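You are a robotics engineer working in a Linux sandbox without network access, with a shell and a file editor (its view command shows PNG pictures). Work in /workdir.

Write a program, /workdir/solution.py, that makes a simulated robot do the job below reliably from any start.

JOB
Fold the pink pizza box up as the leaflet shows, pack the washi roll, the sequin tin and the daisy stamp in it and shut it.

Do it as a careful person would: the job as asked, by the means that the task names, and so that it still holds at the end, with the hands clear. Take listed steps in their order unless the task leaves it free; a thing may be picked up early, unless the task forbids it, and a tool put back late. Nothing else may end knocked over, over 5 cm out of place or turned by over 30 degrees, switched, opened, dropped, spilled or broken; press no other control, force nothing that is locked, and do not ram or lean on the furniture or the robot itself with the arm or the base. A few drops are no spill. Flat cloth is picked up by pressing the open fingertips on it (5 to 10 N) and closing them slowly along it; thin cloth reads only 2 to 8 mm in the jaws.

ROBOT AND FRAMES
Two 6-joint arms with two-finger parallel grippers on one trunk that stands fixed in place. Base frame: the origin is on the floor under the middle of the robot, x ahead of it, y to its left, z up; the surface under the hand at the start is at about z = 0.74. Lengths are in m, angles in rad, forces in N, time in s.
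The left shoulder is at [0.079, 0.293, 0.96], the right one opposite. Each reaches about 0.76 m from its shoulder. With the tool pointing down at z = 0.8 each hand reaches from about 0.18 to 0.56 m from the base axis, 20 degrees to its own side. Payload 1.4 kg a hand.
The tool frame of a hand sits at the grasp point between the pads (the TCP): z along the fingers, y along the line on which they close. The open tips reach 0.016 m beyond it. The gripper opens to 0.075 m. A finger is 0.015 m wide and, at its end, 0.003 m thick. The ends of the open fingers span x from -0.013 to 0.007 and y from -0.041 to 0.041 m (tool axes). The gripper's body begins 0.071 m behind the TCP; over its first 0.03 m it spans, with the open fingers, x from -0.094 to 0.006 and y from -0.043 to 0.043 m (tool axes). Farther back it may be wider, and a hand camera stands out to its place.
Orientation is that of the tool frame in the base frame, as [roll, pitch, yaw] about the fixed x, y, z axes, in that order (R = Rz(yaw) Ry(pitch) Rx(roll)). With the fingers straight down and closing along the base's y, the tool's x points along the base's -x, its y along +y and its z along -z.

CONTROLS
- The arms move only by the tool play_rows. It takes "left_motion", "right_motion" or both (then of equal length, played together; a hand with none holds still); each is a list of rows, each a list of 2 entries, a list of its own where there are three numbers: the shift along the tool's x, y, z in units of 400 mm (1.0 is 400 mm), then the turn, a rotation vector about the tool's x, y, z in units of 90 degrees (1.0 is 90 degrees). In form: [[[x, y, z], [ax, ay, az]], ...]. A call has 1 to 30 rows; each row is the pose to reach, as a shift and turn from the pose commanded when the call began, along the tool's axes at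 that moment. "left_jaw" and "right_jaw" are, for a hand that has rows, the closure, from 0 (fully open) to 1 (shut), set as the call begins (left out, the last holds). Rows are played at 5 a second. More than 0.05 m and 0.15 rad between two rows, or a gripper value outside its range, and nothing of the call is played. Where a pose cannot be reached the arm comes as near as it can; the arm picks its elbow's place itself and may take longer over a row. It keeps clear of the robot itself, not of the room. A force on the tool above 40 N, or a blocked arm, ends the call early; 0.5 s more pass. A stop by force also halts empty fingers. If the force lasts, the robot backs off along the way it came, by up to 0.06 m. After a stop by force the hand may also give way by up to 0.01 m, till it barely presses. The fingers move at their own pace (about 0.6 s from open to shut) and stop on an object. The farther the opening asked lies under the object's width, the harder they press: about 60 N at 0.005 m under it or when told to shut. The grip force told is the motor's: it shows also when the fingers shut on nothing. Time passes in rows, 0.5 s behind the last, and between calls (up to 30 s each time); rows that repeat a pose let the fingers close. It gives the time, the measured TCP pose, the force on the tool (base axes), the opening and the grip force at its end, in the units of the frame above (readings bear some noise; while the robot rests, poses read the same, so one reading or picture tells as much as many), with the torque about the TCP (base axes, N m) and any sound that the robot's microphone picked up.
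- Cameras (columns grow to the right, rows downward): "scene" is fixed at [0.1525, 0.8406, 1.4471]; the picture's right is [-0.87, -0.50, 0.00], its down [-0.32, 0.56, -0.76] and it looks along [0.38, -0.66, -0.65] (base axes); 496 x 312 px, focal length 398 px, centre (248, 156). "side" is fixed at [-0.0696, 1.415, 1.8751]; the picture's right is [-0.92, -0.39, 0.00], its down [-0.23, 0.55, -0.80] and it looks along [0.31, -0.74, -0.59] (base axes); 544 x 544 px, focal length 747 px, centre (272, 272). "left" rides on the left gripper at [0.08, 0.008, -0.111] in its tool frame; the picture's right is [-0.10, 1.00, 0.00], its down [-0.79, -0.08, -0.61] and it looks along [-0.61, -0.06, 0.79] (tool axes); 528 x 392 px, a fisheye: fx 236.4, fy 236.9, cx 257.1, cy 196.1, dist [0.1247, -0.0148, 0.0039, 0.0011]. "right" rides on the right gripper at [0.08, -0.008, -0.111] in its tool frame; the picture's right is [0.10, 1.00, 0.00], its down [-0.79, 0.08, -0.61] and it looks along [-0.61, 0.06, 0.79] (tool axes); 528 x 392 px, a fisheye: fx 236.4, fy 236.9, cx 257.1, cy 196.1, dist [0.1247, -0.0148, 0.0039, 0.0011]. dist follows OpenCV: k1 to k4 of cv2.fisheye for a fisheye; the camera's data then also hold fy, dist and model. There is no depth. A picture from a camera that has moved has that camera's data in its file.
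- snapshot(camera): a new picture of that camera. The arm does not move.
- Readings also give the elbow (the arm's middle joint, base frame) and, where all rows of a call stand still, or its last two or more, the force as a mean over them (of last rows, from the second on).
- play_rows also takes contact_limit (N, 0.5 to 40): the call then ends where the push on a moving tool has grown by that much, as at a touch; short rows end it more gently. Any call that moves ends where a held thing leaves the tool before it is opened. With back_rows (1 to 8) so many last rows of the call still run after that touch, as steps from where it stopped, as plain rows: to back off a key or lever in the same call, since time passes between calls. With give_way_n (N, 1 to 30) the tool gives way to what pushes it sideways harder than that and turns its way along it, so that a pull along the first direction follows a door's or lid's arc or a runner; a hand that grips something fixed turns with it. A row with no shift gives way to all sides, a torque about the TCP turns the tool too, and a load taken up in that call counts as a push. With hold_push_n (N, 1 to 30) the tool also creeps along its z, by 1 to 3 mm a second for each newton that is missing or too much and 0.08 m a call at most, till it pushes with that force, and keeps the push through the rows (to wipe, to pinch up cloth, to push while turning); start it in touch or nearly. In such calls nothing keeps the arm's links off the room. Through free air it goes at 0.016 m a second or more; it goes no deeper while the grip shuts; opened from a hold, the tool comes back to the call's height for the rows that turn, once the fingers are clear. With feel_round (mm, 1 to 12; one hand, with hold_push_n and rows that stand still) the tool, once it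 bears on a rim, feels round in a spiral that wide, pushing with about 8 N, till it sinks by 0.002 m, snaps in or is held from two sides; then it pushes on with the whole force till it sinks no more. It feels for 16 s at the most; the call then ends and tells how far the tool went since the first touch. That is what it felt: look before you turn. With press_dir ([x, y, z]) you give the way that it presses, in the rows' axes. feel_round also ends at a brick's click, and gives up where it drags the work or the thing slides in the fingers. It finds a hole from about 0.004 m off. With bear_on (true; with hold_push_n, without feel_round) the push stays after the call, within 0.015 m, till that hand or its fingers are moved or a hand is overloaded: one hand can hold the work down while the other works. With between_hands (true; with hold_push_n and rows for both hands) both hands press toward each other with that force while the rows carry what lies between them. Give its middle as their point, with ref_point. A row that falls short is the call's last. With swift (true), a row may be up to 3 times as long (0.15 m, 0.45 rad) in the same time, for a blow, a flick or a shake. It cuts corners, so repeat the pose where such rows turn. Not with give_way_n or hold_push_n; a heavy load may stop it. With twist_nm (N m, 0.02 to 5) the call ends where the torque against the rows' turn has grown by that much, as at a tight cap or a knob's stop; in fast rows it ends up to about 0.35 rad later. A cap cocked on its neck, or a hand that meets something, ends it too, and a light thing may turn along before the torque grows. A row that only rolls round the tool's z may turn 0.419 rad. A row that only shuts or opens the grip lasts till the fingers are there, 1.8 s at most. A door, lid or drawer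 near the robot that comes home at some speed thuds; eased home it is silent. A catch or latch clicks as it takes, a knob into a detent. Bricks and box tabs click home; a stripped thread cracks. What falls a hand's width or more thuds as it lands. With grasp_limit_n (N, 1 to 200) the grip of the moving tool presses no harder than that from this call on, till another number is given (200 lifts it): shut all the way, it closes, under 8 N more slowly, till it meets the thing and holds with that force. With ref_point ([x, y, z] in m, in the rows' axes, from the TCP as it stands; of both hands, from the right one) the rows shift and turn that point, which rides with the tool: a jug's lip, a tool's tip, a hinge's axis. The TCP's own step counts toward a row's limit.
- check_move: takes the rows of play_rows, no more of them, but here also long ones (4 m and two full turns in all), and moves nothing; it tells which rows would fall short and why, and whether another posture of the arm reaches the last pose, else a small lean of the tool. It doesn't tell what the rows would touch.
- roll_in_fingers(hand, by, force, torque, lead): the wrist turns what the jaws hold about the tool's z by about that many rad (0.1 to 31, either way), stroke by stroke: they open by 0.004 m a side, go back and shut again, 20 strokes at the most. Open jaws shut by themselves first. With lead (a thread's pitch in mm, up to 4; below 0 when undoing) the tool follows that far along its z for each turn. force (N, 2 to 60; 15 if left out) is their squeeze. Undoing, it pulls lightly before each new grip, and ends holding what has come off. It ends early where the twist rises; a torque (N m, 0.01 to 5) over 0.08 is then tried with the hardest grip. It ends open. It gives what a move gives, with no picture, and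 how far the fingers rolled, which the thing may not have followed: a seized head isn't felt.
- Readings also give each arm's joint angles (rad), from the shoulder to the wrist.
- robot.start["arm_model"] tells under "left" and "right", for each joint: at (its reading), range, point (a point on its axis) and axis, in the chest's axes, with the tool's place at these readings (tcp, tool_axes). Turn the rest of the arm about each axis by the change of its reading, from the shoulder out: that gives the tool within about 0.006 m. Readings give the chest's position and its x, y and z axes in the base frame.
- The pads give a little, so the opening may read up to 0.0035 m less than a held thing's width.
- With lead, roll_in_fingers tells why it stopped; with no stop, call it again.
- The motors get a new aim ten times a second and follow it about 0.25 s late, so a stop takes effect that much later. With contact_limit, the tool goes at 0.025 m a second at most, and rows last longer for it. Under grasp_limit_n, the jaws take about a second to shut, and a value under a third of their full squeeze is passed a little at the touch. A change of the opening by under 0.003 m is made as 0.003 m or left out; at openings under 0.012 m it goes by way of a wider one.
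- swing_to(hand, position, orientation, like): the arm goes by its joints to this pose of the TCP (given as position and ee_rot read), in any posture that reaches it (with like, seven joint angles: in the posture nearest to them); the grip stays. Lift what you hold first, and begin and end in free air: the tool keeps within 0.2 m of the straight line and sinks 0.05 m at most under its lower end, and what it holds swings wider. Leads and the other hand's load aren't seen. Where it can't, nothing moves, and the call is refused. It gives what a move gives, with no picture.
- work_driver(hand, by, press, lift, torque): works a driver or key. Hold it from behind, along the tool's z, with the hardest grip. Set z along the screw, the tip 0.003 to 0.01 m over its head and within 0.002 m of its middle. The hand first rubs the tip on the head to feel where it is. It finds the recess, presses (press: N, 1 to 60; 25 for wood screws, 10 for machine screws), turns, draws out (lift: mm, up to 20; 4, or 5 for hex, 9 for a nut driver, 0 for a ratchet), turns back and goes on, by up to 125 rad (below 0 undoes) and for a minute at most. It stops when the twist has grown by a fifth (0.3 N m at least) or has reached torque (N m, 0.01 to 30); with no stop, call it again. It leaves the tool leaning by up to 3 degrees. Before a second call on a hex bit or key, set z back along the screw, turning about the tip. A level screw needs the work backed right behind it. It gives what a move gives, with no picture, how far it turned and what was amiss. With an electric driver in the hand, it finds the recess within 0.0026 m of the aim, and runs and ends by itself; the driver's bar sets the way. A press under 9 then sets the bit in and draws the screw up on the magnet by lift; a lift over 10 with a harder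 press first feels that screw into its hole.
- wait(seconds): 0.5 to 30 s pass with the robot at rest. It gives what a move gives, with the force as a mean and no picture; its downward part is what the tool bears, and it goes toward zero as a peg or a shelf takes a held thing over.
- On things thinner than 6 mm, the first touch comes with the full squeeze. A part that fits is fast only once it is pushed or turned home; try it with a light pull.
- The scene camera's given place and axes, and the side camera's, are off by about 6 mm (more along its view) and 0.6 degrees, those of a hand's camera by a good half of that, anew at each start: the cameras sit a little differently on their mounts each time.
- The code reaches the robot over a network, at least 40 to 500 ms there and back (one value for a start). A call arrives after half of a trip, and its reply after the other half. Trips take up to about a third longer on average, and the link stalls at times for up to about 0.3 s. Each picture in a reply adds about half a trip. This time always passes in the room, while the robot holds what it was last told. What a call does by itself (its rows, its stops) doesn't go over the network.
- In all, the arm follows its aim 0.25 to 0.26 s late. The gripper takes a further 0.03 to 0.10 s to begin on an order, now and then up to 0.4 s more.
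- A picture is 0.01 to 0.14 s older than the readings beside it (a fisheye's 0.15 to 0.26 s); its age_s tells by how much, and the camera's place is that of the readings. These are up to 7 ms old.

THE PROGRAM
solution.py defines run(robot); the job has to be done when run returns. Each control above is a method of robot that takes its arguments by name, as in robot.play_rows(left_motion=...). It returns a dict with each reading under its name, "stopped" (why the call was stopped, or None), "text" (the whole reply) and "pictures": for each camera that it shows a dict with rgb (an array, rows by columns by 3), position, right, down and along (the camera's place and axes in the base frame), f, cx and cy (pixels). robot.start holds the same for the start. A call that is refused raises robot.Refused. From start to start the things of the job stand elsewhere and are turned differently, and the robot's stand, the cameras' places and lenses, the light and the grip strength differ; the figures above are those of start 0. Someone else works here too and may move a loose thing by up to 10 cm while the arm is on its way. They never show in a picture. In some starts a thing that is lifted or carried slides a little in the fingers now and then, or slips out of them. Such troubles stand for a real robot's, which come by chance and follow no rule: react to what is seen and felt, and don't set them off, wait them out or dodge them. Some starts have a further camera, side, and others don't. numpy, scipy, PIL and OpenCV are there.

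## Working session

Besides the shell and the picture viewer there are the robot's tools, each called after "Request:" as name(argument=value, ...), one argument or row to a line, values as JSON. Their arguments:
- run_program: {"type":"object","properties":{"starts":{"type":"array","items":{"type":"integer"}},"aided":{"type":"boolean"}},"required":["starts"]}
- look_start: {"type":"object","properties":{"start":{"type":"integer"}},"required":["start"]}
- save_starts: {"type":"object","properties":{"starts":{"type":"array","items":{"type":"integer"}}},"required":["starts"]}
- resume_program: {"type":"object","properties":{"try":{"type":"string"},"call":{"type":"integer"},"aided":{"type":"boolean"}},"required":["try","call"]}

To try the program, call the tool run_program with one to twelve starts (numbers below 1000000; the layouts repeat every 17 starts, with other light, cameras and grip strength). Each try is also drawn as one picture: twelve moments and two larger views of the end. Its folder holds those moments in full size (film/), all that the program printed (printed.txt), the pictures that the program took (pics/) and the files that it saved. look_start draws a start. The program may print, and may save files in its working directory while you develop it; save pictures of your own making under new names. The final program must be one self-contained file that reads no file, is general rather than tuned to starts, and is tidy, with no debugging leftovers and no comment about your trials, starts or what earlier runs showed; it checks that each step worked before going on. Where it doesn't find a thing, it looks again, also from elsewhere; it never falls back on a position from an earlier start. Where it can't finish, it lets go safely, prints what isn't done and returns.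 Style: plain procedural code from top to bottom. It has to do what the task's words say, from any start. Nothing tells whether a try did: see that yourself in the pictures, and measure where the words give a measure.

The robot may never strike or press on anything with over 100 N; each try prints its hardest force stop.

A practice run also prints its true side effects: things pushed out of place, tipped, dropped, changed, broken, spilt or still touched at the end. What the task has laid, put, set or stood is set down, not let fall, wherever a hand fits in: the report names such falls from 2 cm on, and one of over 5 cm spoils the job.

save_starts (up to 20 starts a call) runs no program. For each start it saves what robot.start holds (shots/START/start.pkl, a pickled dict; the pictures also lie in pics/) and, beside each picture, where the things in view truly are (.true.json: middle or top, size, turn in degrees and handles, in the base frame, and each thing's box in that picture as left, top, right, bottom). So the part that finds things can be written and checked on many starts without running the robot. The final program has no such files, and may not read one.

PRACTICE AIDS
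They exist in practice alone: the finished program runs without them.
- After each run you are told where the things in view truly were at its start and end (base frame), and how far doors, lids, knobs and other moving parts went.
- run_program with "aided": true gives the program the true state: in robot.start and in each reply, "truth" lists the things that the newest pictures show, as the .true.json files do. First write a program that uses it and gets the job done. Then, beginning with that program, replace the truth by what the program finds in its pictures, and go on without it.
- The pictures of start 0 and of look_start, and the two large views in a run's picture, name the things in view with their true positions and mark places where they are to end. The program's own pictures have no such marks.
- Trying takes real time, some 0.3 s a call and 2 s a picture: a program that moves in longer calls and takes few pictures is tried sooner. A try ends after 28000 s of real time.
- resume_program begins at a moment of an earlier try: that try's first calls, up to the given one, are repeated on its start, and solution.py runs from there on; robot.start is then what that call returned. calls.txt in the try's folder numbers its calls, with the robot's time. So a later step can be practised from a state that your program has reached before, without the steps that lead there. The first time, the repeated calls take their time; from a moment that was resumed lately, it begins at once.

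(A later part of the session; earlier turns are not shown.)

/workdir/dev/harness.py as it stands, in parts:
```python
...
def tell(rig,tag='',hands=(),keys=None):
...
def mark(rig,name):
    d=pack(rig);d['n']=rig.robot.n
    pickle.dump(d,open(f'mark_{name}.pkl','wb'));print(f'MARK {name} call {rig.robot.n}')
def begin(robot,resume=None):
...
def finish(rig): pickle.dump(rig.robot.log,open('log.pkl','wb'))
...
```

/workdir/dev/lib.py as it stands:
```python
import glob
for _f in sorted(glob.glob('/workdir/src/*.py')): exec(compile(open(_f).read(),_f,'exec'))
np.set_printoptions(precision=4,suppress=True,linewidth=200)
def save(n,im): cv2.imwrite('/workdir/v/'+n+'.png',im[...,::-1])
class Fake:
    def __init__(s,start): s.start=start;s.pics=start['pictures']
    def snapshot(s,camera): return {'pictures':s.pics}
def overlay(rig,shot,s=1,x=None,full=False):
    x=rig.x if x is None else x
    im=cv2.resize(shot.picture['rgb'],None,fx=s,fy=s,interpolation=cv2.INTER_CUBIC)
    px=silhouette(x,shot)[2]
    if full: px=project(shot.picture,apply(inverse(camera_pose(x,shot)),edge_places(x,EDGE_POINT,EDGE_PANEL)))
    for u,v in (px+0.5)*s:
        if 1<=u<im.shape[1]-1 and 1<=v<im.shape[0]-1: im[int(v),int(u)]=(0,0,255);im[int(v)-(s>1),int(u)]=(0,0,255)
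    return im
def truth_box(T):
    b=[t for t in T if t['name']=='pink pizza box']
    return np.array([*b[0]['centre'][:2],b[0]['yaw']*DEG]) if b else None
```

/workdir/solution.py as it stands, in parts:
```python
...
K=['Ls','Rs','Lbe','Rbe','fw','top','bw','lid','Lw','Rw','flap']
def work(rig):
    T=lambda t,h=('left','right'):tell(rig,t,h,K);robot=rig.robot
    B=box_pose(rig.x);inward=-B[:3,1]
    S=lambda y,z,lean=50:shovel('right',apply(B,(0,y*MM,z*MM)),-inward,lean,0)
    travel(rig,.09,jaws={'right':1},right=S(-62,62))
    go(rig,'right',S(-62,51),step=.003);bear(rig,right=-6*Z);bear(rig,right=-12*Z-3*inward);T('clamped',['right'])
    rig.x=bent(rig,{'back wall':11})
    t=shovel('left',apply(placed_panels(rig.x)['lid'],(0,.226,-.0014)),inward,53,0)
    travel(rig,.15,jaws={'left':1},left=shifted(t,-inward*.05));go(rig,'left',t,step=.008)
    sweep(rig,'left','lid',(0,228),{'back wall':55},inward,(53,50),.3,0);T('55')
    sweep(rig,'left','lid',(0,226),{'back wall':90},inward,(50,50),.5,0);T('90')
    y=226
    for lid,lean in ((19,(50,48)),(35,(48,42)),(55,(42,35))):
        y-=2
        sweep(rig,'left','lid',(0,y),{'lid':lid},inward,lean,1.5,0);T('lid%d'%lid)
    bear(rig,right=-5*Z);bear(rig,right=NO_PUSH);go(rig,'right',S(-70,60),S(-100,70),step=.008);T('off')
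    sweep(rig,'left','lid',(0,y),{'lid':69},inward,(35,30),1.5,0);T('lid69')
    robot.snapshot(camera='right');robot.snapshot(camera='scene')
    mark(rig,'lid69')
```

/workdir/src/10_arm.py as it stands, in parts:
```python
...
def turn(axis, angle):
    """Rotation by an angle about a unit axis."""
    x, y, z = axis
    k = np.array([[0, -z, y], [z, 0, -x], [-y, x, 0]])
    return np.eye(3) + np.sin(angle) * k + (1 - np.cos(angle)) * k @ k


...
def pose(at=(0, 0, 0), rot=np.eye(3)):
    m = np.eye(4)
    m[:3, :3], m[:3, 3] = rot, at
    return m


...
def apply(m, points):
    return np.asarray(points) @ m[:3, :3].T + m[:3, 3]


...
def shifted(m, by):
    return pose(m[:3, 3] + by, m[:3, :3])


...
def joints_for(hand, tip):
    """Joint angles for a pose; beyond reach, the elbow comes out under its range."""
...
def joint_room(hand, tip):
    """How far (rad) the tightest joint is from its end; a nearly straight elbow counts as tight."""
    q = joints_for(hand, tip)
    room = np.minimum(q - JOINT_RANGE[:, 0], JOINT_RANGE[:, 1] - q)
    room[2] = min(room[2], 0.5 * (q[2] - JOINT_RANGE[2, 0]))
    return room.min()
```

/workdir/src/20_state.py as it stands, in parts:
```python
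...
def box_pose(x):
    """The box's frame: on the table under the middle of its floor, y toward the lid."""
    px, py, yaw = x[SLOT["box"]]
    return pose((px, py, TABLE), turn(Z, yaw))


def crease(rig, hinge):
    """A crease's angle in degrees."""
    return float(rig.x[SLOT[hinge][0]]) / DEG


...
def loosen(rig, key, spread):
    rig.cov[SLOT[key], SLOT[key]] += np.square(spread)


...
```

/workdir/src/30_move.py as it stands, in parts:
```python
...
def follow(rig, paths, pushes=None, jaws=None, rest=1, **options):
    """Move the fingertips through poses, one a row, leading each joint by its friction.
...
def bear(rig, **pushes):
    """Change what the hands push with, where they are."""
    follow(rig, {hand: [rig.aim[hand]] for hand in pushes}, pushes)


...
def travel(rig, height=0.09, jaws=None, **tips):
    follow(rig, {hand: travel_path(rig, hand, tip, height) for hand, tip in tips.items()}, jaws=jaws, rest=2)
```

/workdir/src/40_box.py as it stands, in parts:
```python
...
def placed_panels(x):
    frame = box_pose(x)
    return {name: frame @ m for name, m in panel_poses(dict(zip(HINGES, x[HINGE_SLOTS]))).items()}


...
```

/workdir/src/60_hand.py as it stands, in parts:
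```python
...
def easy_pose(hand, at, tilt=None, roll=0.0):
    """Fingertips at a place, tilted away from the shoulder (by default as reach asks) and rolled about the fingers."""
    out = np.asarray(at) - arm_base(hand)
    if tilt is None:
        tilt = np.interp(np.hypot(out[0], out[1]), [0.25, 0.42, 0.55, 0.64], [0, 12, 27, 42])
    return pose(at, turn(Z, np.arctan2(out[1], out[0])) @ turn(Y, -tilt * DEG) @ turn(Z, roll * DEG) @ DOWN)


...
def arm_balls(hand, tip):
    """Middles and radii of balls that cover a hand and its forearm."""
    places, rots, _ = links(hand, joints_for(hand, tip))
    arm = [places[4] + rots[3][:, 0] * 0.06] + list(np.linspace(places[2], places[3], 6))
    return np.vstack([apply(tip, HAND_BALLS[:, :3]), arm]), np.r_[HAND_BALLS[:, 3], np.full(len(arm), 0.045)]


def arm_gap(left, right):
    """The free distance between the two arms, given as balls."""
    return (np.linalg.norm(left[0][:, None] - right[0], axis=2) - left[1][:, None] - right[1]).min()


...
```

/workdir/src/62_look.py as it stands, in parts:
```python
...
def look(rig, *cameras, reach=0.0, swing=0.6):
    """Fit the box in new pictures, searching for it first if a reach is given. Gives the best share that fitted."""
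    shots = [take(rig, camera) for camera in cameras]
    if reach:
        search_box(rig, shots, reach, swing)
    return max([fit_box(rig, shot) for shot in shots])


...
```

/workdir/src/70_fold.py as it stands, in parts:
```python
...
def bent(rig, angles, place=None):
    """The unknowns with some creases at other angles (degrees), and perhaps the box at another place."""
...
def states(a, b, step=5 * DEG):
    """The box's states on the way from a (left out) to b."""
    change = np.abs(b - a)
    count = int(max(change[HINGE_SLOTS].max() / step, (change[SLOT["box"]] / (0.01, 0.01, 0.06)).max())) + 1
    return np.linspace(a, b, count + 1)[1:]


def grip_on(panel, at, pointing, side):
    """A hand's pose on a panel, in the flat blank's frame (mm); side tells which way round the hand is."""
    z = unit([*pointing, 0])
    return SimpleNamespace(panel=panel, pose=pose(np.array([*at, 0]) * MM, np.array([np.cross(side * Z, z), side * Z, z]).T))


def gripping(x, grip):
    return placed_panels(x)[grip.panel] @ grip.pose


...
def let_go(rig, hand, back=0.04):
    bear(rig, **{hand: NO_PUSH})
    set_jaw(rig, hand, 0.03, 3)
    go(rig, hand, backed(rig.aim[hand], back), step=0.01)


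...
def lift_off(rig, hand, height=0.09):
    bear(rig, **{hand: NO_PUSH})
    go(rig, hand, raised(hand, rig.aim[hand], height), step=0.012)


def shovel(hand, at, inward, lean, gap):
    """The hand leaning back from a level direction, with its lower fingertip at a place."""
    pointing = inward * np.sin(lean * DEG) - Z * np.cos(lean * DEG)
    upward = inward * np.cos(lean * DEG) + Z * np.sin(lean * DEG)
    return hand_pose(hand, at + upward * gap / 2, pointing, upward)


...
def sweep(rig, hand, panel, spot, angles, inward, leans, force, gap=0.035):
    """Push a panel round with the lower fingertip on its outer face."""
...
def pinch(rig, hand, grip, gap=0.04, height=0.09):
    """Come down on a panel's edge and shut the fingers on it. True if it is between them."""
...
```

Request:
resume_program(
  try="051_start14",
  call=352,
  aided=true,
)

```text
start 14: the program crashed; ended at 906 s after 1 calls; force stops 0; side effects: none; picture: runs/056_start14/film.png
truly, at the start (base frame, m): pink pizza box middle [0.46, 0.279, 0.741], turned -160.0 degrees; washi roll middle [0.593, -0.082, 0.752], turned 99.0 degrees; pink pizza box inside top [0.461, 0.277, 0.743], turned -160.0 degrees; sequin tin middle [0.518, -0.07, 0.752], turned 111.0 degrees; daisy stamp middle [0.45, -0.101, 0.753], turned 91.0 degrees; pink pizza box right back ear middle [0.398, 0.157, 0.741], turned to 0.0 degrees (shut 90.0, open 0.0); pink pizza box right side middle [0.366, 0.244, 0.741], turned to -0.0 degrees (shut 90.0, open 0.0); goods tray middle [0.52, -0.082, 0.746], turned 99.0 degrees; pink pizza box right lid wing middle [0.439, 0.075, 0.741], turned to 0.0 degrees (shut 90.0, open 0.0); pink pizza box right front ear middle [0.333, 0.333, 0.741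], turned to -0.0 degrees (shut 90.0, open 0.0); pink pizza box back wall middle [0.492, 0.191, 0.741], turned to -0.0 degrees (shut 90.0, open 0.0); pink pizza box lid flap middle [0.551, 0.03, 0.741], turned to 0.0 degrees (shut 90.0, open 0.0); pink pizza box lid middle [0.522, 0.108, 0.741], turned to 0.0 degrees (shut 90.0, open 0.0); pink pizza box front wall middle [0.428, 0.366, 0.741], turned to -0.0 degrees (shut 90.0, open 0.0); pink pizza box wall top middle [0.419, 0.392, 0.741], turned to -0.0 degrees (shut 90.0, open 0.0); pink pizza box inner wall middle [0.41, 0.417, 0.741], turned to 0.0 degrees (shut 90.0, open 0.0)
truly, at the end (base frame, m): pink pizza box middle [0.418, 0.178, 0.741], turned 20.0 degrees; washi roll middle [0.593, -0.082, 0.752], turned 99.0 degrees; pink pizza box inside top [0.418, 0.18, 0.743], turned 20.0 degrees; sequin tin middle [0.518, -0.07, 0.752], turned 111.0 degrees; daisy stamp middle [0.45, -0.101, 0.753], turned 91.0 degrees; pink pizza box left front ear middle [0.396, 0.1, 0.766], turned to 89.6 degrees (shut 90.0, open 0.0); pink pizza box front wall middle [0.442, 0.113, 0.766], turned to 89.5 degrees (shut 90.0, open 0.0); pink pizza box inner wall middle [0.44, 0.12, 0.767], turned to 99.0 degrees (shut 90.0, open 0.0); pink pizza box wall top middle [0.441, 0.116, 0.79], turned to 80.1 degrees (shut 90.0, open 0.0); pink pizza box left side middle [0.346, 0.152, 0.766], turned to 88.8 degrees (shut 90.0, open 0.0); pink pizza box right side middle [0.49, 0.205, 0.766], turned to 88.8 degrees (shut 90.0, open 0.0); pink pizza box left back ear middle [0.348, 0.224, 0.766], turned to 87.6 degrees (shut 90.0, open 0.0); pink pizza box right back ear middle [0.442, 0.259, 0.766], turned to 86.0 degrees (shut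 90.0, open 0.0); pink pizza box back wall middle [0.386, 0.264, 0.75], turned to 20.5 degrees (shut 90.0, open 0.0); goods tray middle [0.52, -0.082, 0.746], turned 99.0 degrees; pink pizza box lid flap middle [0.339, 0.393, 0.821], turned to 86.2 degrees (shut 90.0, open 0.0)
truly, parts that move: pink pizza box right back ear turns from 90 (shut) to 0 (open) degrees: 0 at the start, 0 to 86 on the way, 86 at the end; pink pizza box right side turns from 90 (shut) to 0 (open) degrees: -0 at the start, -0 to 88.8 on the way, 88.8 at the end; pink pizza box right lid wing turns from 90 (shut) to 0 (open) degrees: 0 at the start, 0 to 89.8 on the way, 89.8 at the end; pink pizza box right front ear turns from 90 (shut) to 0 (open) degrees: -0 at the start, -0 to -0 on the way, -0 at the end; pink pizza box back wall turns from 90 (shut) to 0 (open) degrees: -0 at the start, -0 to 20.5 on the way, 20.5 at the end; pink pizza box lid flap turns from 90 (shut) to 0 (open) degrees: 0 at the start, 0 to 86.2 on the way, 86.2 at the end; pink pizza box lid turns from 90 (shut) to 0 (open) degrees: 0 at the start, -0.2 to 0 on the way, -0.2 at the end; pink pizza box front wall turns from 90 (shut) to 0 (open) degrees: -0 at the start, -0 to 89.5 on the way, 89.5 at the end
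Traceback (most recent call last):
  File "solution.py", line 5, in run
    try: work(rig)
         ~~~~^^^^^
  File "solution.py", line 13, in work
    go(rig,'right',S(-62,51),step=.003);bear(rig,right=-6*Z);bear(rig,right=-12*Z-3*inward);T('clamped',['right'])
    ~~^^^^^^^^^^^^^^^^^^^^^^^^^^^^^^^^^
  File "/workdir/src/30_move.py", line 75, in go
    follow(rig, {hand: through([rig.aim[hand], *poses], step, swing)},
    ~~~~~~^^^^^^^^^^^^^^^^^^^^^^^^^^^^^^^^^^^^^^^^^^^^^^^^^^^^^^^^^^^^
  File "/workdir/src/30_move.py", line 60, in follow
    raise Trouble(f"the {hand} arm can't reach {np.round(tip[:3, 3], 3)}")
lib.Trouble: the right arm can't reach [0.432 0.111 0.786]
```

```bash
cd /workdir; cat > /tmp/c.py <<'E'
exec(open('/tmp/m.py').read().split("if __name__=='__main__':\n    A")[0])
for place in [(.42,.17,20),(.42,.17,35),(.44,.18,50),(.42,.17,5),(.42,.17,-10),(.42,.17,-25),(.42,.17,-40)]:
    x=bent(rig,{},(place[0],place[1],place[2]*DEG));B=box_pose(x);line=''
    for lean in (40,50,55):
        t=shovel('right',apply(B,(0,-.062,.05)),B[:3,1],lean,0);line+=' %5.2f'%joint_room('right',t)
    line+=str(joints_for('right',t).round(2))+' left'
    for bw,lid,lean in ((32,0,53),(60,0,50),(90,0,50),(90,35,42),(90,70,30),(90,90,20)):
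        m=shovel('left',apply(placed_panels(bent(rig,{'back wall':bw,'lid':lid},x[SLOT['box']]))['lid'],(0,.226,0)),-B[:3,1],lean,0)
        line+=' %.2f/%d'%(joint_room('left',m),arm_gap(arm_balls('left',m),arm_balls('right',t))*1e3)
    print(place,line)
E
python3 /tmp/c.py
```

```text
(0.42, 0.17, 20)  -0.10 -0.02  0.09[0.54 1.46 0.43 0.97 0.64 0.33] left 0.53/254 0.60/213 0.66/150 0.85/84 0.80/27 0.75/3
(0.42, 0.17, 35)  -0.62 -0.65 -0.67[ 0.56  1.88 -0.42  1.76  0.61 -0.09] left 0.62/254 0.66/213 0.74/150 0.88/84 0.86/27 0.79/3
(0.44, 0.18, 50)  -0.74 -0.74 -0.81[ 0.54  1.96 -0.56  2.18  0.68  2.6 ] left 0.35/254 0.43/214 0.55/152 0.78/86 0.88/29 0.79/6
(0.42, 0.17, 5)   0.44  0.52  0.56[0.56 1.03 1.36 0.17 0.75 0.73] left 0.11/254 0.21/213 0.42/150 0.68/84 0.72/27 0.70/3
(0.42, 0.17, -10)   0.64  0.72  0.76[ 0.61  0.87  1.76 -0.28  0.95  1.05] left -0.14/254 -0.26/213 0.01/150 0.35/84 0.63/27 0.66/3
(0.42, 0.17, -25)   0.77  0.76  0.74[ 0.7   0.78  2.01 -0.56  1.22  1.31] left -0.74/254 -0.43/214 -0.25/152 0.04/84 0.43/27 0.61/3
(0.42, 0.17, -40)   0.61  0.59  0.58[ 1.06  0.74  2.11 -0.66  1.72 -1.47] left -1.08/173 -0.91/181 -0.53/150 -0.25/84 0.25/29 0.51/6
```

```bash
cd /workdir; python3 - <<'E'
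s=open('solution.py').read()
s=s.replace("def work(rig):",'''FRONT=SimpleNamespace(panel='front wall',pose=pose((0,-.097,.0033),np.array([np.cross(Z,Y),Z,Y]).T@turn(Y,-28*DEG)))
def both(rig,grips,angles,place=None):
    goal=bent(rig,angles,None if place is None else (place[0],place[1],place[2]*DEG));xs=states(rig.x,goal,4*DEG)
    follow(rig,{h:[gripping(x,g) for x in xs] for h,g in grips.items()},rest=2);rig.x=goal
def work(rig):''')
s=s.replace("    B=box_pose(rig.x);inward","    pinch(rig,'right',FRONT);both(rig,{'right':FRONT},{},(.42,.17,8));let_go(rig,'right')\n    B=box_pose(rig.x);inward")
s=s.replace("(0,y*MM,z*MM)","(-.02,y*MM,z*MM)").replace("'lid',(0,","'lid',(20,").replace("(0,.226,","(.02,.226,").replace("y-=2","y-=6")
open('solution.py','w').write(s)
E
```

```text
(no output)
```

Request:
resume_program(
  try="051_start14",
  call=352,
  aided=true,
)

```text
start 14: the program ran to its end; ended at 951 s after 24 calls; force stops 0; side effects: swap box lid is still touched; picture: runs/057_start14/film.png
truly, at the start (base frame, m): pink pizza box middle [0.46, 0.279, 0.741], turned -160.0 degrees; washi roll middle [0.593, -0.082, 0.752], turned 99.0 degrees; pink pizza box inside top [0.461, 0.277, 0.743], turned -160.0 degrees; sequin tin middle [0.518, -0.07, 0.752], turned 111.0 degrees; daisy stamp middle [0.45, -0.101, 0.753], turned 91.0 degrees; pink pizza box right back ear middle [0.398, 0.157, 0.741], turned to 0.0 degrees (shut 90.0, open 0.0); pink pizza box right side middle [0.366, 0.244, 0.741], turned to -0.0 degrees (shut 90.0, open 0.0); goods tray middle [0.52, -0.082, 0.746], turned 99.0 degrees; pink pizza box right lid wing middle [0.439, 0.075, 0.741], turned to 0.0 degrees (shut 90.0, open 0.0); pink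 pizza box right front ear middle [0.333, 0.333, 0.741], turned to -0.0 degrees (shut 90.0, open 0.0); pink pizza box back wall middle [0.492, 0.191, 0.741], turned to -0.0 degrees (shut 90.0, open 0.0); pink pizza box lid flap middle [0.551, 0.03, 0.741], turned to 0.0 degrees (shut 90.0, open 0.0); pink pizza box lid middle [0.522, 0.108, 0.741], turned to 0.0 degrees (shut 90.0, open 0.0); pink pizza box front wall middle [0.428, 0.366, 0.741], turned to -0.0 degrees (shut 90.0, open 0.0); pink pizza box wall top middle [0.419, 0.392, 0.741], turned to -0.0 degrees (shut 90.0, open 0.0); pink pizza box inner wall middle [0.41, 0.417, 0.741], turned to 0.0 degrees (shut 90.0, open 0.0)
truly, at the end (base frame, m): pink pizza box middle [0.419, 0.172, 0.741], turned 8.0 degrees; washi roll middle [0.593, -0.082, 0.752], turned 99.0 degrees; pink pizza box inside top [0.419, 0.174, 0.743], turned 8.0 degrees; sequin tin middle [0.518, -0.07, 0.752], turned 111.0 degrees; daisy stamp middle [0.45, -0.101, 0.753], turned 91.0 degrees; pink pizza box lid middle [0.418, 0.179, 0.808], turned to 72.8 degrees (shut 90.0, open 0.0); pink pizza box lid flap middle [0.428, 0.11, 0.809], turned to 81.2 degrees (shut 90.0, open 0.0); pink pizza box wall top middle [0.428, 0.107, 0.79], turned to 79.7 degrees (shut 90.0, open 0.0); pink pizza box right lid wing middle [0.49, 0.182, 0.792], turned to 89.7 degrees (shut 90.0, open 0.0); pink pizza box front wall middle [0.429, 0.103, 0.766], turned to 89.5 degrees (shut 90.0, open 0.0); pink pizza box left front ear middle [0.381, 0.1, 0.766], turned to 89.6 degrees (shut 90.0, open 0.0); pink pizza box inner wall middle [0.428, 0.11, 0.767], turned to 99.3 degrees (shut 90.0, open 0.0); pink pizza box right side middle [0.495,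 0.183, 0.766], turned to 88.8 degrees (shut 90.0, open 0.0); pink pizza box left lid wing middle [0.347, 0.161, 0.792], turned to 89.0 degrees (shut 90.0, open 0.0); pink pizza box back wall middle [0.409, 0.24, 0.766], turned to 90.5 degrees (shut 90.0, open 0.0); pink pizza box right back ear middle [0.459, 0.244, 0.766], turned to 90.0 degrees (shut 90.0, open 0.0)
truly, parts that move: pink pizza box right back ear turns from 90 (shut) to 0 (open) degrees: 0 at the start, 0 to 90 on the way, 90 at the end; pink pizza box right side turns from 90 (shut) to 0 (open) degrees: -0 at the start, -0 to 88.8 on the way, 88.8 at the end; pink pizza box right lid wing turns from 90 (shut) to 0 (open) degrees: 0 at the start, 0 to 89.8 on the way, 89.7 at the end; pink pizza box right front ear turns from 90 (shut) to 0 (open) degrees: -0 at the start, -0 to -0 on the way, -0 at the end; pink pizza box back wall turns from 90 (shut) to 0 (open) degrees: -0 at the start, -0 to 90.5 on the way, 90.5 at the end; pink pizza box lid flap turns from 90 (shut) to 0 (open) degrees: 0 at the start, 0 to 86.2 on the way, 81.2 at the end; pink pizza box lid turns from 90 (shut) to 0 (open) degrees: 0 at the start, -0.3 to 72.8 on the way, 72.8 at the end; pink pizza box front wall turns from 90 (shut) to 0 (open) degrees: -0 at the start, -0 to 90.5 on the way, 89.5 at the end
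gap 0.0086 59.6
[363 925s] clamped Ls=89 Rs=89 Lbe=88 Rbe=86 fw=90 top=80 bw=20 flap=86 box 418,173,8 est+2-3+0 |r at -20,-61,53.7 err -0.2,1.4,2.7 F [ 0 -2 14]
[366 936s] 55 Ls=89 Rs=89 fw=90 top=80 bw=54 lid=4 Lw=89 Rw=90 flap=86 box 418,173,8 est+2-3+0 |l at 19,161,129.4 err -0.6,-0.8,-1.1 F [5 3 0] |r at -20,-60,53.7 err -0.2,1.6,2.7 F [ 0 -2 15]
[367 938s] 90 Ls=89 Rs=89 fw=90 top=80 bw=88 lid=8 Lw=89 Rw=90 flap=86 box 418,173,8 est+2-3+0 |l at 20,70,155.8 err 0.4,-0.2,-2.2 F [ 6  2 -1] |r at -20,-60,53.7 err -0.2,1.6,2.7 F [ 0 -3 15]
[368 940s] lid19 Ls=89 Rs=89 fw=90 top=80 bw=90 lid=23 Lw=89 Rw=90 flap=86 box 418,173,8 est+2-3+0 |l at 20,35,147.1 err -0.3,-2.1,0.2 F [4 3 0] |r at -20,-60,53.7 err -0.2,1.6,2.7 F [ 0 -2 15]
[369 942s] lid35 Ls=89 Rs=89 fw=90 top=80 bw=90 lid=39 Lw=89 Rw=90 flap=86 box 418,173,8 est+2-3+0 |l at 20,10,131.7 err -0.2,-4.5,2.4 F [5 1 1] |r at -20,-60,53.7 err -0.2,1.7,2.7 F [ 0 -2 15]
[370 943s] lid55 Ls=89 Rs=89 fw=90 top=80 bw=90 lid=59 Lw=89 Rw=90 flap=86 box 418,173,8 est+2-3+0 |l at 20,-8,102.4 err -0.2,-4.0,-0.0 F [-4  2  2] |r at -20,-60,53.6 err -0.2,1.7,2.6 F [ 0 -2 15]
[373 948s] off Rs=89 Rbe=90 fw=90 top=80 bw=90 lid=59 Lw=89 Rw=90 flap=86 box 418,173,8 est+2-3+0 |l at 20,-8,101.8 err 0.3,-3.4,-0.7 F [-4  1  2] |r at -20,-102,66.5 err 0.1,-1.5,-3.5 F [ 5  3 -2]
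[374 950s] lid69 Rs=89 Rbe=90 fw=90 top=80 bw=90 lid=73 Lw=89 Rw=90 flap=81 box 419,172,8 est+1-2+0 |l at 22,-18,81.7 err 1.5,-3.1,-1.4 F [-7  2  1] |r at -20,-102,66.8 err -0.3,-2.0,-3.2 F [ 5  3 -2]
MARK lid69 call 376
```

```bash
cd /workdir; cat > solution.py <<'E'
import sys; sys.path.insert(0,'/workdir/dev')
from harness import *
def run(robot):
    rig=begin(robot,('057_start14','lid69'))
    try: work(rig)
    finally: finish(rig)
K=['Ls','Rs','Lbe','Rbe','fw','top','bw','lid','Lw','Rw','flap']
def work(rig):
    T=lambda t,h=('left','right'):tell(rig,t,h,K);robot=rig.robot
    B=box_pose(rig.x);inward=-B[:3,1]
    S=lambda y,z,lean=50:shovel('right',apply(B,(-.02,y*MM,z*MM)),-inward,lean,0)
    sweep(rig,'left','lid',(20,208),{'lid':63},inward,(30,32),1.5,0);T('up')
    go(rig,'right',S(-75,74),step=.008);go(rig,'right',S(-53,74),step=.004,push=-1.5*inward);T('tucked')
    xs=states(rig.x,bent(rig,{'lid':74}),2*DEG)
    follow(rig,{'left':[shovel('left',apply(placed_panels(x)['lid'],(.02,.208,-.0014)),inward,32,0) for x in xs],'right':[S(*p) for p in np.linspace((-53,74),(-55,56),len(xs)+1)[1:]]});rig.x=xs[-1];T('lowered')
    robot.snapshot(camera='right')
    go(rig,'right',S(-70,60),S(-110,75),step=.008,push=NO_PUSH);T('away')
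    sweep(rig,'left','lid',(20,215),{'lid':90},inward,(32,25),3,0);T('shut')
    bear(rig,left=-8*Z);T('pressed');robot.wait(seconds=8);T('waited')
    mark(rig,'pressed')
    lift_off(rig,'left',.13);T('off');robot.wait(seconds=10);T('later')
    robot.snapshot(camera='right');robot.snapshot(camera='scene')
E
```

```text
(no output)
```

Request:
resume_program(
  try="057_start14",
  call=376,
  aided=true,
)

```text
start 14: the program ran to its end; ended at 988 s after 14 calls; force stops 0; side effects: swap box lid is still touched; picture: runs/058_start14/film.png
truly, at the start (base frame, m): pink pizza box middle [0.46, 0.279, 0.741], turned -160.0 degrees; washi roll middle [0.593, -0.082, 0.752], turned 99.0 degrees; pink pizza box inside top [0.461, 0.277, 0.743], turned -160.0 degrees; sequin tin middle [0.518, -0.07, 0.752], turned 111.0 degrees; daisy stamp middle [0.45, -0.101, 0.753], turned 91.0 degrees; pink pizza box right back ear middle [0.398, 0.157, 0.741], turned to 0.0 degrees (shut 90.0, open 0.0); pink pizza box right side middle [0.366, 0.244, 0.741], turned to -0.0 degrees (shut 90.0, open 0.0); goods tray middle [0.52, -0.082, 0.746], turned 99.0 degrees; pink pizza box right lid wing middle [0.439, 0.075, 0.741], turned to 0.0 degrees (shut 90.0, open 0.0); pink pizza box right front ear middle [0.333, 0.333, 0.741], turned to -0.0 degrees (shut 90.0, open 0.0); pink pizza box back wall middle [0.492, 0.191, 0.741], turned to -0.0 degrees (shut 90.0, open 0.0); pink pizza box lid flap middle [0.551, 0.03, 0.741], turned to 0.0 degrees (shut 90.0, open 0.0); pink pizza box lid middle [0.522, 0.108, 0.741], turned to 0.0 degrees (shut 90.0, open 0.0); pink pizza box front wall middle [0.428, 0.366, 0.741], turned to -0.0 degrees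 (shut 90.0, open 0.0); pink pizza box wall top middle [0.419, 0.392, 0.741], turned to -0.0 degrees (shut 90.0, open 0.0); pink pizza box inner wall middle [0.41, 0.417, 0.741], turned to 0.0 degrees (shut 90.0, open 0.0)
truly, at the end (base frame, m): pink pizza box middle [0.419, 0.162, 0.741], turned 4.0 degrees; washi roll middle [0.593, -0.082, 0.752], turned 99.0 degrees; pink pizza box inside top [0.419, 0.164, 0.743], turned 4.0 degrees; sequin tin middle [0.518, -0.07, 0.752], turned 111.0 degrees; daisy stamp middle [0.45, -0.101, 0.753], turned 91.0 degrees; pink pizza box lid flap middle [0.421, 0.125, 0.852], turned to 86.6 degrees (shut 90.0, open 0.0); pink pizza box wall top middle [0.423, 0.097, 0.79], turned to 79.7 degrees (shut 90.0, open 0.0); pink pizza box lid middle [0.417, 0.188, 0.828], turned to 61.2 degrees (shut 90.0, open 0.0); pink pizza box front wall middle [0.423, 0.093, 0.766], turned to 89.5 degrees (shut 90.0, open 0.0); pink pizza box inner wall middle [0.423, 0.1, 0.767], turned to 99.3 degrees (shut 90.0, open 0.0); pink pizza box left front ear middle [0.376, 0.093, 0.766], turned to 89.6 degrees (shut 90.0, open 0.0); pink pizza box right lid wing middle [0.49, 0.18, 0.816], turned to 89.7 degrees (shut 90.0, open 0.0); pink pizza box left lid wing middle [0.346, 0.17, 0.816], turned to 88.9 degrees (shut 90.0, open 0.0); pink pizza box right side middle [0.495, 0.168, 0.766], turned to 89.5 degrees (shut 90.0, open 0.0); pink pizza box right back ear middle [0.464, 0.232, 0.766], turned to 89.0 degrees (shut 90.0, open 0.0); pink pizza box left side middle [0.342, 0.157, 0.766], turned to 89.5 degrees (shut 90.0, open 0.0)
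truly, parts that move: pink pizza box right back ear turns from 90 (shut) to 0 (open) degrees: 0 at the start, 0 to 90 on the way, 89 at the end; pink pizza box right side turns from 90 (shut) to 0 (open) degrees: -0 at the start, -0 to 89.5 on the way, 89.5 at the end; pink pizza box right lid wing turns from 90 (shut) to 0 (open) degrees: 0 at the start, 0 to 89.8 on the way, 89.7 at the end; pink pizza box right front ear turns from 90 (shut) to 0 (open) degrees: -0 at the start, -0 to -0 on the way, -0 at the end; pink pizza box back wall turns from 90 (shut) to 0 (open) degrees: -0 at the start, -0 to 90.5 on the way, 90.5 at the end; pink pizza box lid flap turns from 90 (shut) to 0 (open) degrees: 0 at the start, 0 to 103.5 on the way, 86.6 at the end; pink pizza box lid turns from 90 (shut) to 0 (open) degrees: 0 at the start, -0.3 to 92.5 on the way, 61.2 at the end; pink pizza box front wall turns from 90 (shut) to 0 (open) degrees: -0 at the start, -0 to 90.5 on the way, 89.5 at the end
[377 952s] up Rs=89 Rbe=90 fw=90 top=80 bw=90 lid=67 Lw=89 Rw=90 flap=81 box 419,172,8 est+1-2+0 |l at 22,-12,90.0 err 2.0,-0.9,-1.7 F [ 5 -2  0] |r at -20,-102,67.2 err -0.4,-2.3,-2.8 F [ 6  2 -2]
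[379 956s] tucked Ls=89 Rs=89 fw=90 top=80 bw=89 lid=68 Lw=89 Rw=90 flap=104 box 419,175,7 est+1-5+1 |l at 21,-12,89.5 err 1.0,-0.5,-2.2 F [ 5 -1  0] |r at -22,-51,73.2 err -1.9,1.7,-0.8 F [-7 -4  2]
[380 958s] lowered Ls=89 Rs=89 fw=90 top=80 bw=90 lid=78 Lw=89 Rw=90 flap=103 box 418,176,6 est+2-6+2 |l at 20,-18,74.0 err 0.1,0.0,-1.6 F [0 1 3] |r at -21,-53,55.6 err -1.2,1.6,-0.4 F [-1  0  2]
[382 961s] away Rs=89 Rbe=90 fw=90 top=80 bw=90 lid=78 Lw=89 Rw=90 flap=97 box 417,173,6 est+3-3+2 |l at 19,-20,73.6 err -0.7,-1.8,-2.0 F [0 1 3] |r at -20,-111,72.3 err 0.5,-1.4,-2.7 F [ 5  2 -2]
[383 962s] shut Rs=90 Rbe=90 fw=90 top=80 bw=90 lid=92 Lw=89 Rw=90 flap=88 box 416,170,6 est+4+0+2 |l at 18,-27,49.3 err -2.2,1.4,-1.3 F [-5  3  4] |r at -21,-112,72.0 err -1.2,-2.2,-3.0 F [ 5  2 -1]
[384 964s] pressed Rs=90 Rbe=90 fw=90 top=80 bw=90 lid=92 Lw=89 Rw=90 flap=88 box 416,170,6 est+4+0+2 |l at 18,-28,49.7 err -2.4,1.0,-0.8 F [-5  2 10] |r at -21,-112,72.0 err -1.2,-2.2,-3.0 F [ 4  1 -2]
[385 972s] waited Rs=90 Rbe=90 fw=90 top=80 bw=90 lid=92 Lw=89 Rw=90 flap=88 box 417,170,6 est+3+0+2 |l at 18,-28,49.7 err -2.4,1.0,-0.8 F [-5  2 10] |r at -21,-112,72.0 err -1.2,-2.2,-3.0 F [ 4  1 -2]
MARK pressed call 385
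[387 976s] off Ls=90 Rs=90 Rbe=89 fw=90 top=80 lid=61 Lw=89 Rw=90 flap=87 box 419,162,4 est+1+8+4 |l at 20,-28,128.1 err 0.3,0.7,-1.9 F [ 1  1 -3] |r at -21,-113,72.9 err -1.4,-2.6,-2.1 F [ 3  2 -2]
[388 987s] later Ls=90 Rs=90 Rbe=89 fw=90 top=80 lid=61 Lw=89 Rw=90 flap=87 box 419,162,4 est+1+8+4 |l at 20,-28,128.1 err 0.3,0.7,-1.9 F [ 1  1 -3] |r at -21,-113,72.9 err -1.4,-2.6,-2.1 F [ 3  2 -2]
```

```bash
cd /workdir; cat > solution.py <<'E'
import sys; sys.path.insert(0,'/workdir/dev')
from harness import *
def run(robot):
    rig=begin(robot,('048_start14','back'))
    try: work(rig);shut(rig)
    finally: finish(rig)
K=['Ls','Rs','bw','lid','Lw','Rw','flap']
FRONT=SimpleNamespace(panel='front wall',pose=pose((0,-.097,.0033),np.array([np.cross(Z,Y),Z,Y]).T@turn(Y,-28*DEG)))
def both(rig,grips,angles,place=None):
    goal=bent(rig,angles,None if place is None else (place[0],place[1],place[2]*DEG));xs=states(rig.x,goal,4*DEG)
    follow(rig,{h:[gripping(x,g) for x in xs] for h,g in grips.items()},rest=2);rig.x=goal
def wg(sx,t,s,r=102,y=212): return grip_on(('left' if sx<0 else 'right')+' wing',(sx*r,y),(-sx*np.sin(t*DEG),-np.cos(t*DEG)),s)
def work(rig):
    T=lambda t,h=():tell(rig,t,h,K);robot=rig.robot
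    jobs=[(wg(-1,33,1),(.479,.19,32),35,(.459,.19,32),12,38,115),
          (wg(1,35,-1),(.402,.178,61),0,(.402,.178,61),0,52,130),
          (grip_on('flap',(0,270),(np.sin(37*DEG),-np.cos(37*DEG)),-1),(.45,.21,10),10,(.45,.21,10),15,12,125)]
    for g,a,pa,b,pb,bw,end in jobs:
        G={'left':g,'right':FRONT}
        travel(rig,.25,jaws={'left':0},left=easy_pose('left',(.36,.38,1.0)))
        both(rig,{'right':FRONT},{'floor':pa},a)
        loosen(rig,'box',[.003,.003,.02]);loosen(rig,'back wall',.06);loosen(rig,'floor',.01);look(rig,'left','right')
        pinch(rig,'left',g,.04,.2)
        both(rig,G,{'floor':pb,'back wall':bw,g.panel:end},b)
        robot.wait(seconds=7);T('waited')
        if g.panel=='flap': both(rig,G,{'back wall':42,'floor':0,g.panel:end*.6},(.43,.18,8))
        else: both(rig,G,{'back wall':42,g.panel:end*.6})
        let_go(rig,'left');T('free')
    travel(rig,.25,jaws={'left':0},left=easy_pose('left',(.36,.38,1.0)))
    both(rig,{'right':FRONT},{},(.42,.17,8));let_go(rig,'right')
    travel(rig,.14,jaws={'right':0},right=easy_pose('right',(.36,.0,.90)))
    loosen(rig,'box',[.003,.003,.02]);loosen(rig,'back wall',.08);print(look(rig,'left','right'),crease(rig,'back wall'));T('looked')
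    mark(rig,'flap')
def shut(rig):
    T=lambda t,h=():tell(rig,t,h,K);robot=rig.robot
    B=box_pose(rig.x);inward=-B[:3,1]
    S=lambda y,z,lean=50:shovel('right',apply(B,(-.02,y*MM,z*MM)),-inward,lean,0)
    travel(rig,.09,jaws={'right':1},right=S(-62,62))
    go(rig,'right',S(-62,51),step=.003);bear(rig,right=-6*Z);bear(rig,right=-12*Z-3*inward)
    rig.x=bent(rig,{'back wall':crease(rig,'back wall')-10})
    t=shovel('left',apply(placed_panels(rig.x)['lid'],(.02,.226,-.0014)),inward,53,0)
    travel(rig,.2,jaws={'left':1},left=shifted(t,-inward*.05));go(rig,'left',t,step=.008)
    sweep(rig,'left','lid',(20,226),{'back wall':90},inward,(53,50),.5,0);T('90')
    y=226
    for lid,lean in ((19,(50,48)),(35,(48,42)),(52,(42,35))):
        y-=6
        sweep(rig,'left','lid',(20,y),{'lid':lid},inward,lean,1.5,0);T('lid%d'%lid)
    bear(rig,right=-5*Z);bear(rig,right=NO_PUSH);go(rig,'right',S(-70,60),S(-100,74),step=.008)
    sweep(rig,'left','lid',(20,208),{'lid':63},inward,(35,32),1.8,0);T('up',['left'])
    mark(rig,'lid63')
    go(rig,'right',S(-80,75),step=.008);go(rig,'right',S(-53,74),step=.004,push=-2.5*inward);T('tucked',['left','right'])
    xs=states(rig.x,bent(rig,{'lid':74}),2*DEG)
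    follow(rig,{'left':[shovel('left',apply(placed_panels(x)['lid'],(.02,.208,-.0014)),inward,32,0) for x in xs],'right':[S(*p) for p in np.linspace((-53,74),(-55,56),len(xs)+1)[1:]]},{'left':-3.5*Z});rig.x=xs[-1];T('lowered',['left','right'])
    go(rig,'right',S(-70,60),S(-110,75),step=.008,push=NO_PUSH);T('away')
    sweep(rig,'left','lid',(20,215),{'lid':90},inward,(32,25),4,0);T('shut')
    bear(rig,left=-8*Z);robot.wait(seconds=8);T('waited')
    lift_off(rig,'left',.13);T('off');robot.wait(seconds=30);T('later')
    robot.snapshot(camera='right');robot.snapshot(camera='scene')
E
```

```text
(no output)
```

Request:
resume_program(
  try="048_start14",
  call=297,
  aided=true,
)

```text
start 14: the program ran to its end; ended at 983 s after 77 calls; force stops 0; side effects: swap box lid is still touched; picture: runs/059_start14/film.png
truly, at the start (base frame, m): pink pizza box middle [0.46, 0.279, 0.741], turned -160.0 degrees; washi roll middle [0.593, -0.082, 0.752], turned 99.0 degrees; pink pizza box inside top [0.461, 0.277, 0.743], turned -160.0 degrees; sequin tin middle [0.518, -0.07, 0.752], turned 111.0 degrees; daisy stamp middle [0.45, -0.101, 0.753], turned 91.0 degrees; pink pizza box right back ear middle [0.398, 0.157, 0.741], turned to 0.0 degrees (shut 90.0, open 0.0); pink pizza box right side middle [0.366, 0.244, 0.741], turned to -0.0 degrees (shut 90.0, open 0.0); goods tray middle [0.52, -0.082, 0.746], turned 99.0 degrees; pink pizza box right lid wing middle [0.439, 0.075, 0.741], turned to 0.0 degrees (shut 90.0, open 0.0); pink pizza box right front ear middle [0.333, 0.333, 0.741], turned to -0.0 degrees (shut 90.0, open 0.0); pink pizza box back wall middle [0.492, 0.191, 0.741], turned to -0.0 degrees (shut 90.0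, open 0.0); pink pizza box lid flap middle [0.551, 0.03, 0.741], turned to 0.0 degrees (shut 90.0, open 0.0); pink pizza box lid middle [0.522, 0.108, 0.741], turned to 0.0 degrees (shut 90.0, open 0.0); pink pizza box front wall middle [0.428, 0.366, 0.741], turned to -0.0 degrees (shut 90.0, open 0.0); pink pizza box wall top middle [0.419, 0.392, 0.741], turned to -0.0 degrees (shut 90.0, open 0.0); pink pizza box inner wall middle [0.41, 0.417, 0.741], turned to 0.0 degrees (shut 90.0, open 0.0)
truly, at the end (base frame, m): pink pizza box middle [0.42, 0.049, 0.745], turned 6.0 degrees; washi roll middle [0.593, -0.083, 0.752], turned 99.0 degrees; pink pizza box inside top [0.42, 0.051, 0.747], turned 6.0 degrees; sequin tin middle [0.518, -0.07, 0.752], turned 111.0 degrees; daisy stamp middle [0.45, -0.102, 0.753], turned 91.0 degrees; pink pizza box lid middle [0.411, 0.141, 0.856], turned to 24.3 degrees (shut 90.0, open 0.0); pink pizza box right lid wing middle [0.489, 0.132, 0.859], turned to 73.2 degrees (shut 90.0, open 0.0); pink pizza box lid flap middle [0.413, 0.125, 0.926], turned to 71.6 degrees (shut 90.0, open 0.0); pink pizza box wall top middle [0.427, -0.019, 0.79], turned to 84.9 degrees (shut 90.0, open 0.0); pink pizza box inner wall middle [0.426, -0.014, 0.767], turned to 94.2 degrees (shut 90.0, open 0.0); pink pizza box left side middle [0.344, 0.04, 0.769], turned to 88.9 degrees (shut 90.0, open 0.0); pink pizza box front wall middle [0.427, -0.021, 0.766], turned to 89.4 degrees (shut 90.0, open 0.0); pink pizza box left back ear middle [0.364, 0.109, 0.773], turned to 87.7 degrees (shut 90.0, open 0.0); pink pizza box back wall middle [0.412, 0.128, 0.77], turned to 60.7 degrees (shut 90.0, open 0.0); pink pizza box right side middle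 [0.497, 0.055, 0.769], turned to 88.9 degrees (shut 90.0, open 0.0); pink pizza box right back ear middle [0.463, 0.119, 0.773], turned to 87.1 degrees (shut 90.0, open 0.0)
truly, parts that move: pink pizza box right back ear turns from 90 (shut) to 0 (open) degrees: 0 at the start, 0 to 93 on the way, 87.1 at the end; pink pizza box right side turns from 90 (shut) to 0 (open) degrees: -0 at the start, -0 to 89 on the way, 88.9 at the end; pink pizza box right lid wing turns from 90 (shut) to 0 (open) degrees: 0 at the start, 0 to 130 on the way, 73.2 at the end; pink pizza box right front ear turns from 90 (shut) to 0 (open) degrees: -0 at the start, -0 to -0 on the way, -0 at the end; pink pizza box back wall turns from 90 (shut) to 0 (open) degrees: -0 at the start, -0 to 90.7 on the way, 60.7 at the end; pink pizza box lid flap turns from 90 (shut) to 0 (open) degrees: 0 at the start, -0.8 to 122.6 on the way, 71.6 at the end; pink pizza box lid turns from 90 (shut) to 0 (open) degrees: 0 at the start, -1.3 to 42.1 on the way, 24.3 at the end; pink pizza box front wall turns from 90 (shut) to 0 (open) degrees: -0 at the start, -0 to 90.5 on the way, 89.4 at the end
gap 0.002 59.2
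[308 782s] waited Ls=89 Rs=89 bw=40 lid=-0 Lw=115 flap=1 box 458,190,32 tilt 11 est+1+0+0
[312 790s] free Ls=89 Rs=89 lid=-1 Lw=67 flap=1 box 458,190,32 tilt 11 est+1+0+0
gap 0.002 58.9
[322 827s] waited Ls=89 Rs=89 lid=-1 Lw=67 Rw=130 flap=1 box 399,180,62 tilt 1 est+3-2-1
[326 836s] free Ls=89 Rs=89 lid=-0 Rw=77 flap=1 box 401,179,61 est+1-1+0
gap 0.0022 59.1
[336 870s] waited Ls=89 Rs=89 bw=17 lid=-0 Lw=67 Rw=76 flap=123 box 448,206,10 tilt 13 est+2+4+0
[340 879s] free Ls=89 Rs=89 lid=0 Lw=67 flap=72 box 428,182,8 est+2-2+0
0.6827794561933535 31.476181008001884
[348 893s] looked Ls=89 Rs=89 lid=0 Lw=67 Rw=76 flap=72 box 421,174,7 est+1+1+0
MARK flap call 348
[355 916s] 90 Ls=89 Rs=89 bw=86 lid=7 Lw=67 Rw=76 flap=72 box 421,174,7 est+1+1+0
[356 918s] lid19 Ls=89 Rs=89 bw=90 lid=21 Lw=67 Rw=76 flap=72 box 421,174,7 est+1+1+0
[357 919s] lid35 Ls=89 Rs=89 bw=90 lid=37 Lw=67 Rw=76 flap=72 box 421,174,7 est+1+1+0
[358 921s] lid52 Ls=89 Rs=89 bw=91 lid=42 Lw=66 Rw=76 flap=72 box 421,174,7 est+1+1+0
[362 928s] up Ls=89 Rs=89 bw=90 lid=42 Lw=65 Rw=74 flap=72 box 428,129,5 est-6+46+2 |l at 24,-19,102.0 err 4.2,-8.7,10.6 F [-2  2  7]
MARK lid63 call 362
[364 932s] tucked Ls=89 bw=90 lid=41 Lw=65 Rw=74 flap=92 box 428,129,5 est-6+46+2 |l at 26,-16,98.2 err 5.6,-5.1,6.8 F [-1  4  7] |r at -21,-60,63.0 err -1.4,-7.2,-11.0 F [-6 -7 -1]
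[365 934s] lowered Ls=89 bw=91 lid=42 Lw=65 Rw=74 flap=98 box 428,129,5 est-6+46+2 |l at 25,-17,96.9 err 5.4,0.2,21.6 F [ 1  5 16] |r at -20,-55,53.7 err 0.4,0.1,-2.3 F [ 0 -2  2]
[366 936s] away Ls=89 Rs=89 bw=91 lid=42 Lw=65 Rw=74 flap=72 box 428,128,5 est-6+47+2
[367 938s] shut Ls=89 bw=90 lid=41 Lw=65 Rw=73 flap=72 box 427,85,2 est-5+90+5
[369 948s] waited Ls=89 Rs=89 bw=61 lid=25 Lw=65 Rw=73 box 424,54,2 est-2+121+5
[371 952s] off Ls=89 Rs=89 bw=61 lid=24 Rw=73 flap=72 box 420,50,5 tilt 2 est+2+125+2
[372 982s] later Ls=89 Rs=89 bw=61 lid=24 Rw=73 flap=72 box 420,49,6 tilt 3 est+2+126+1
```

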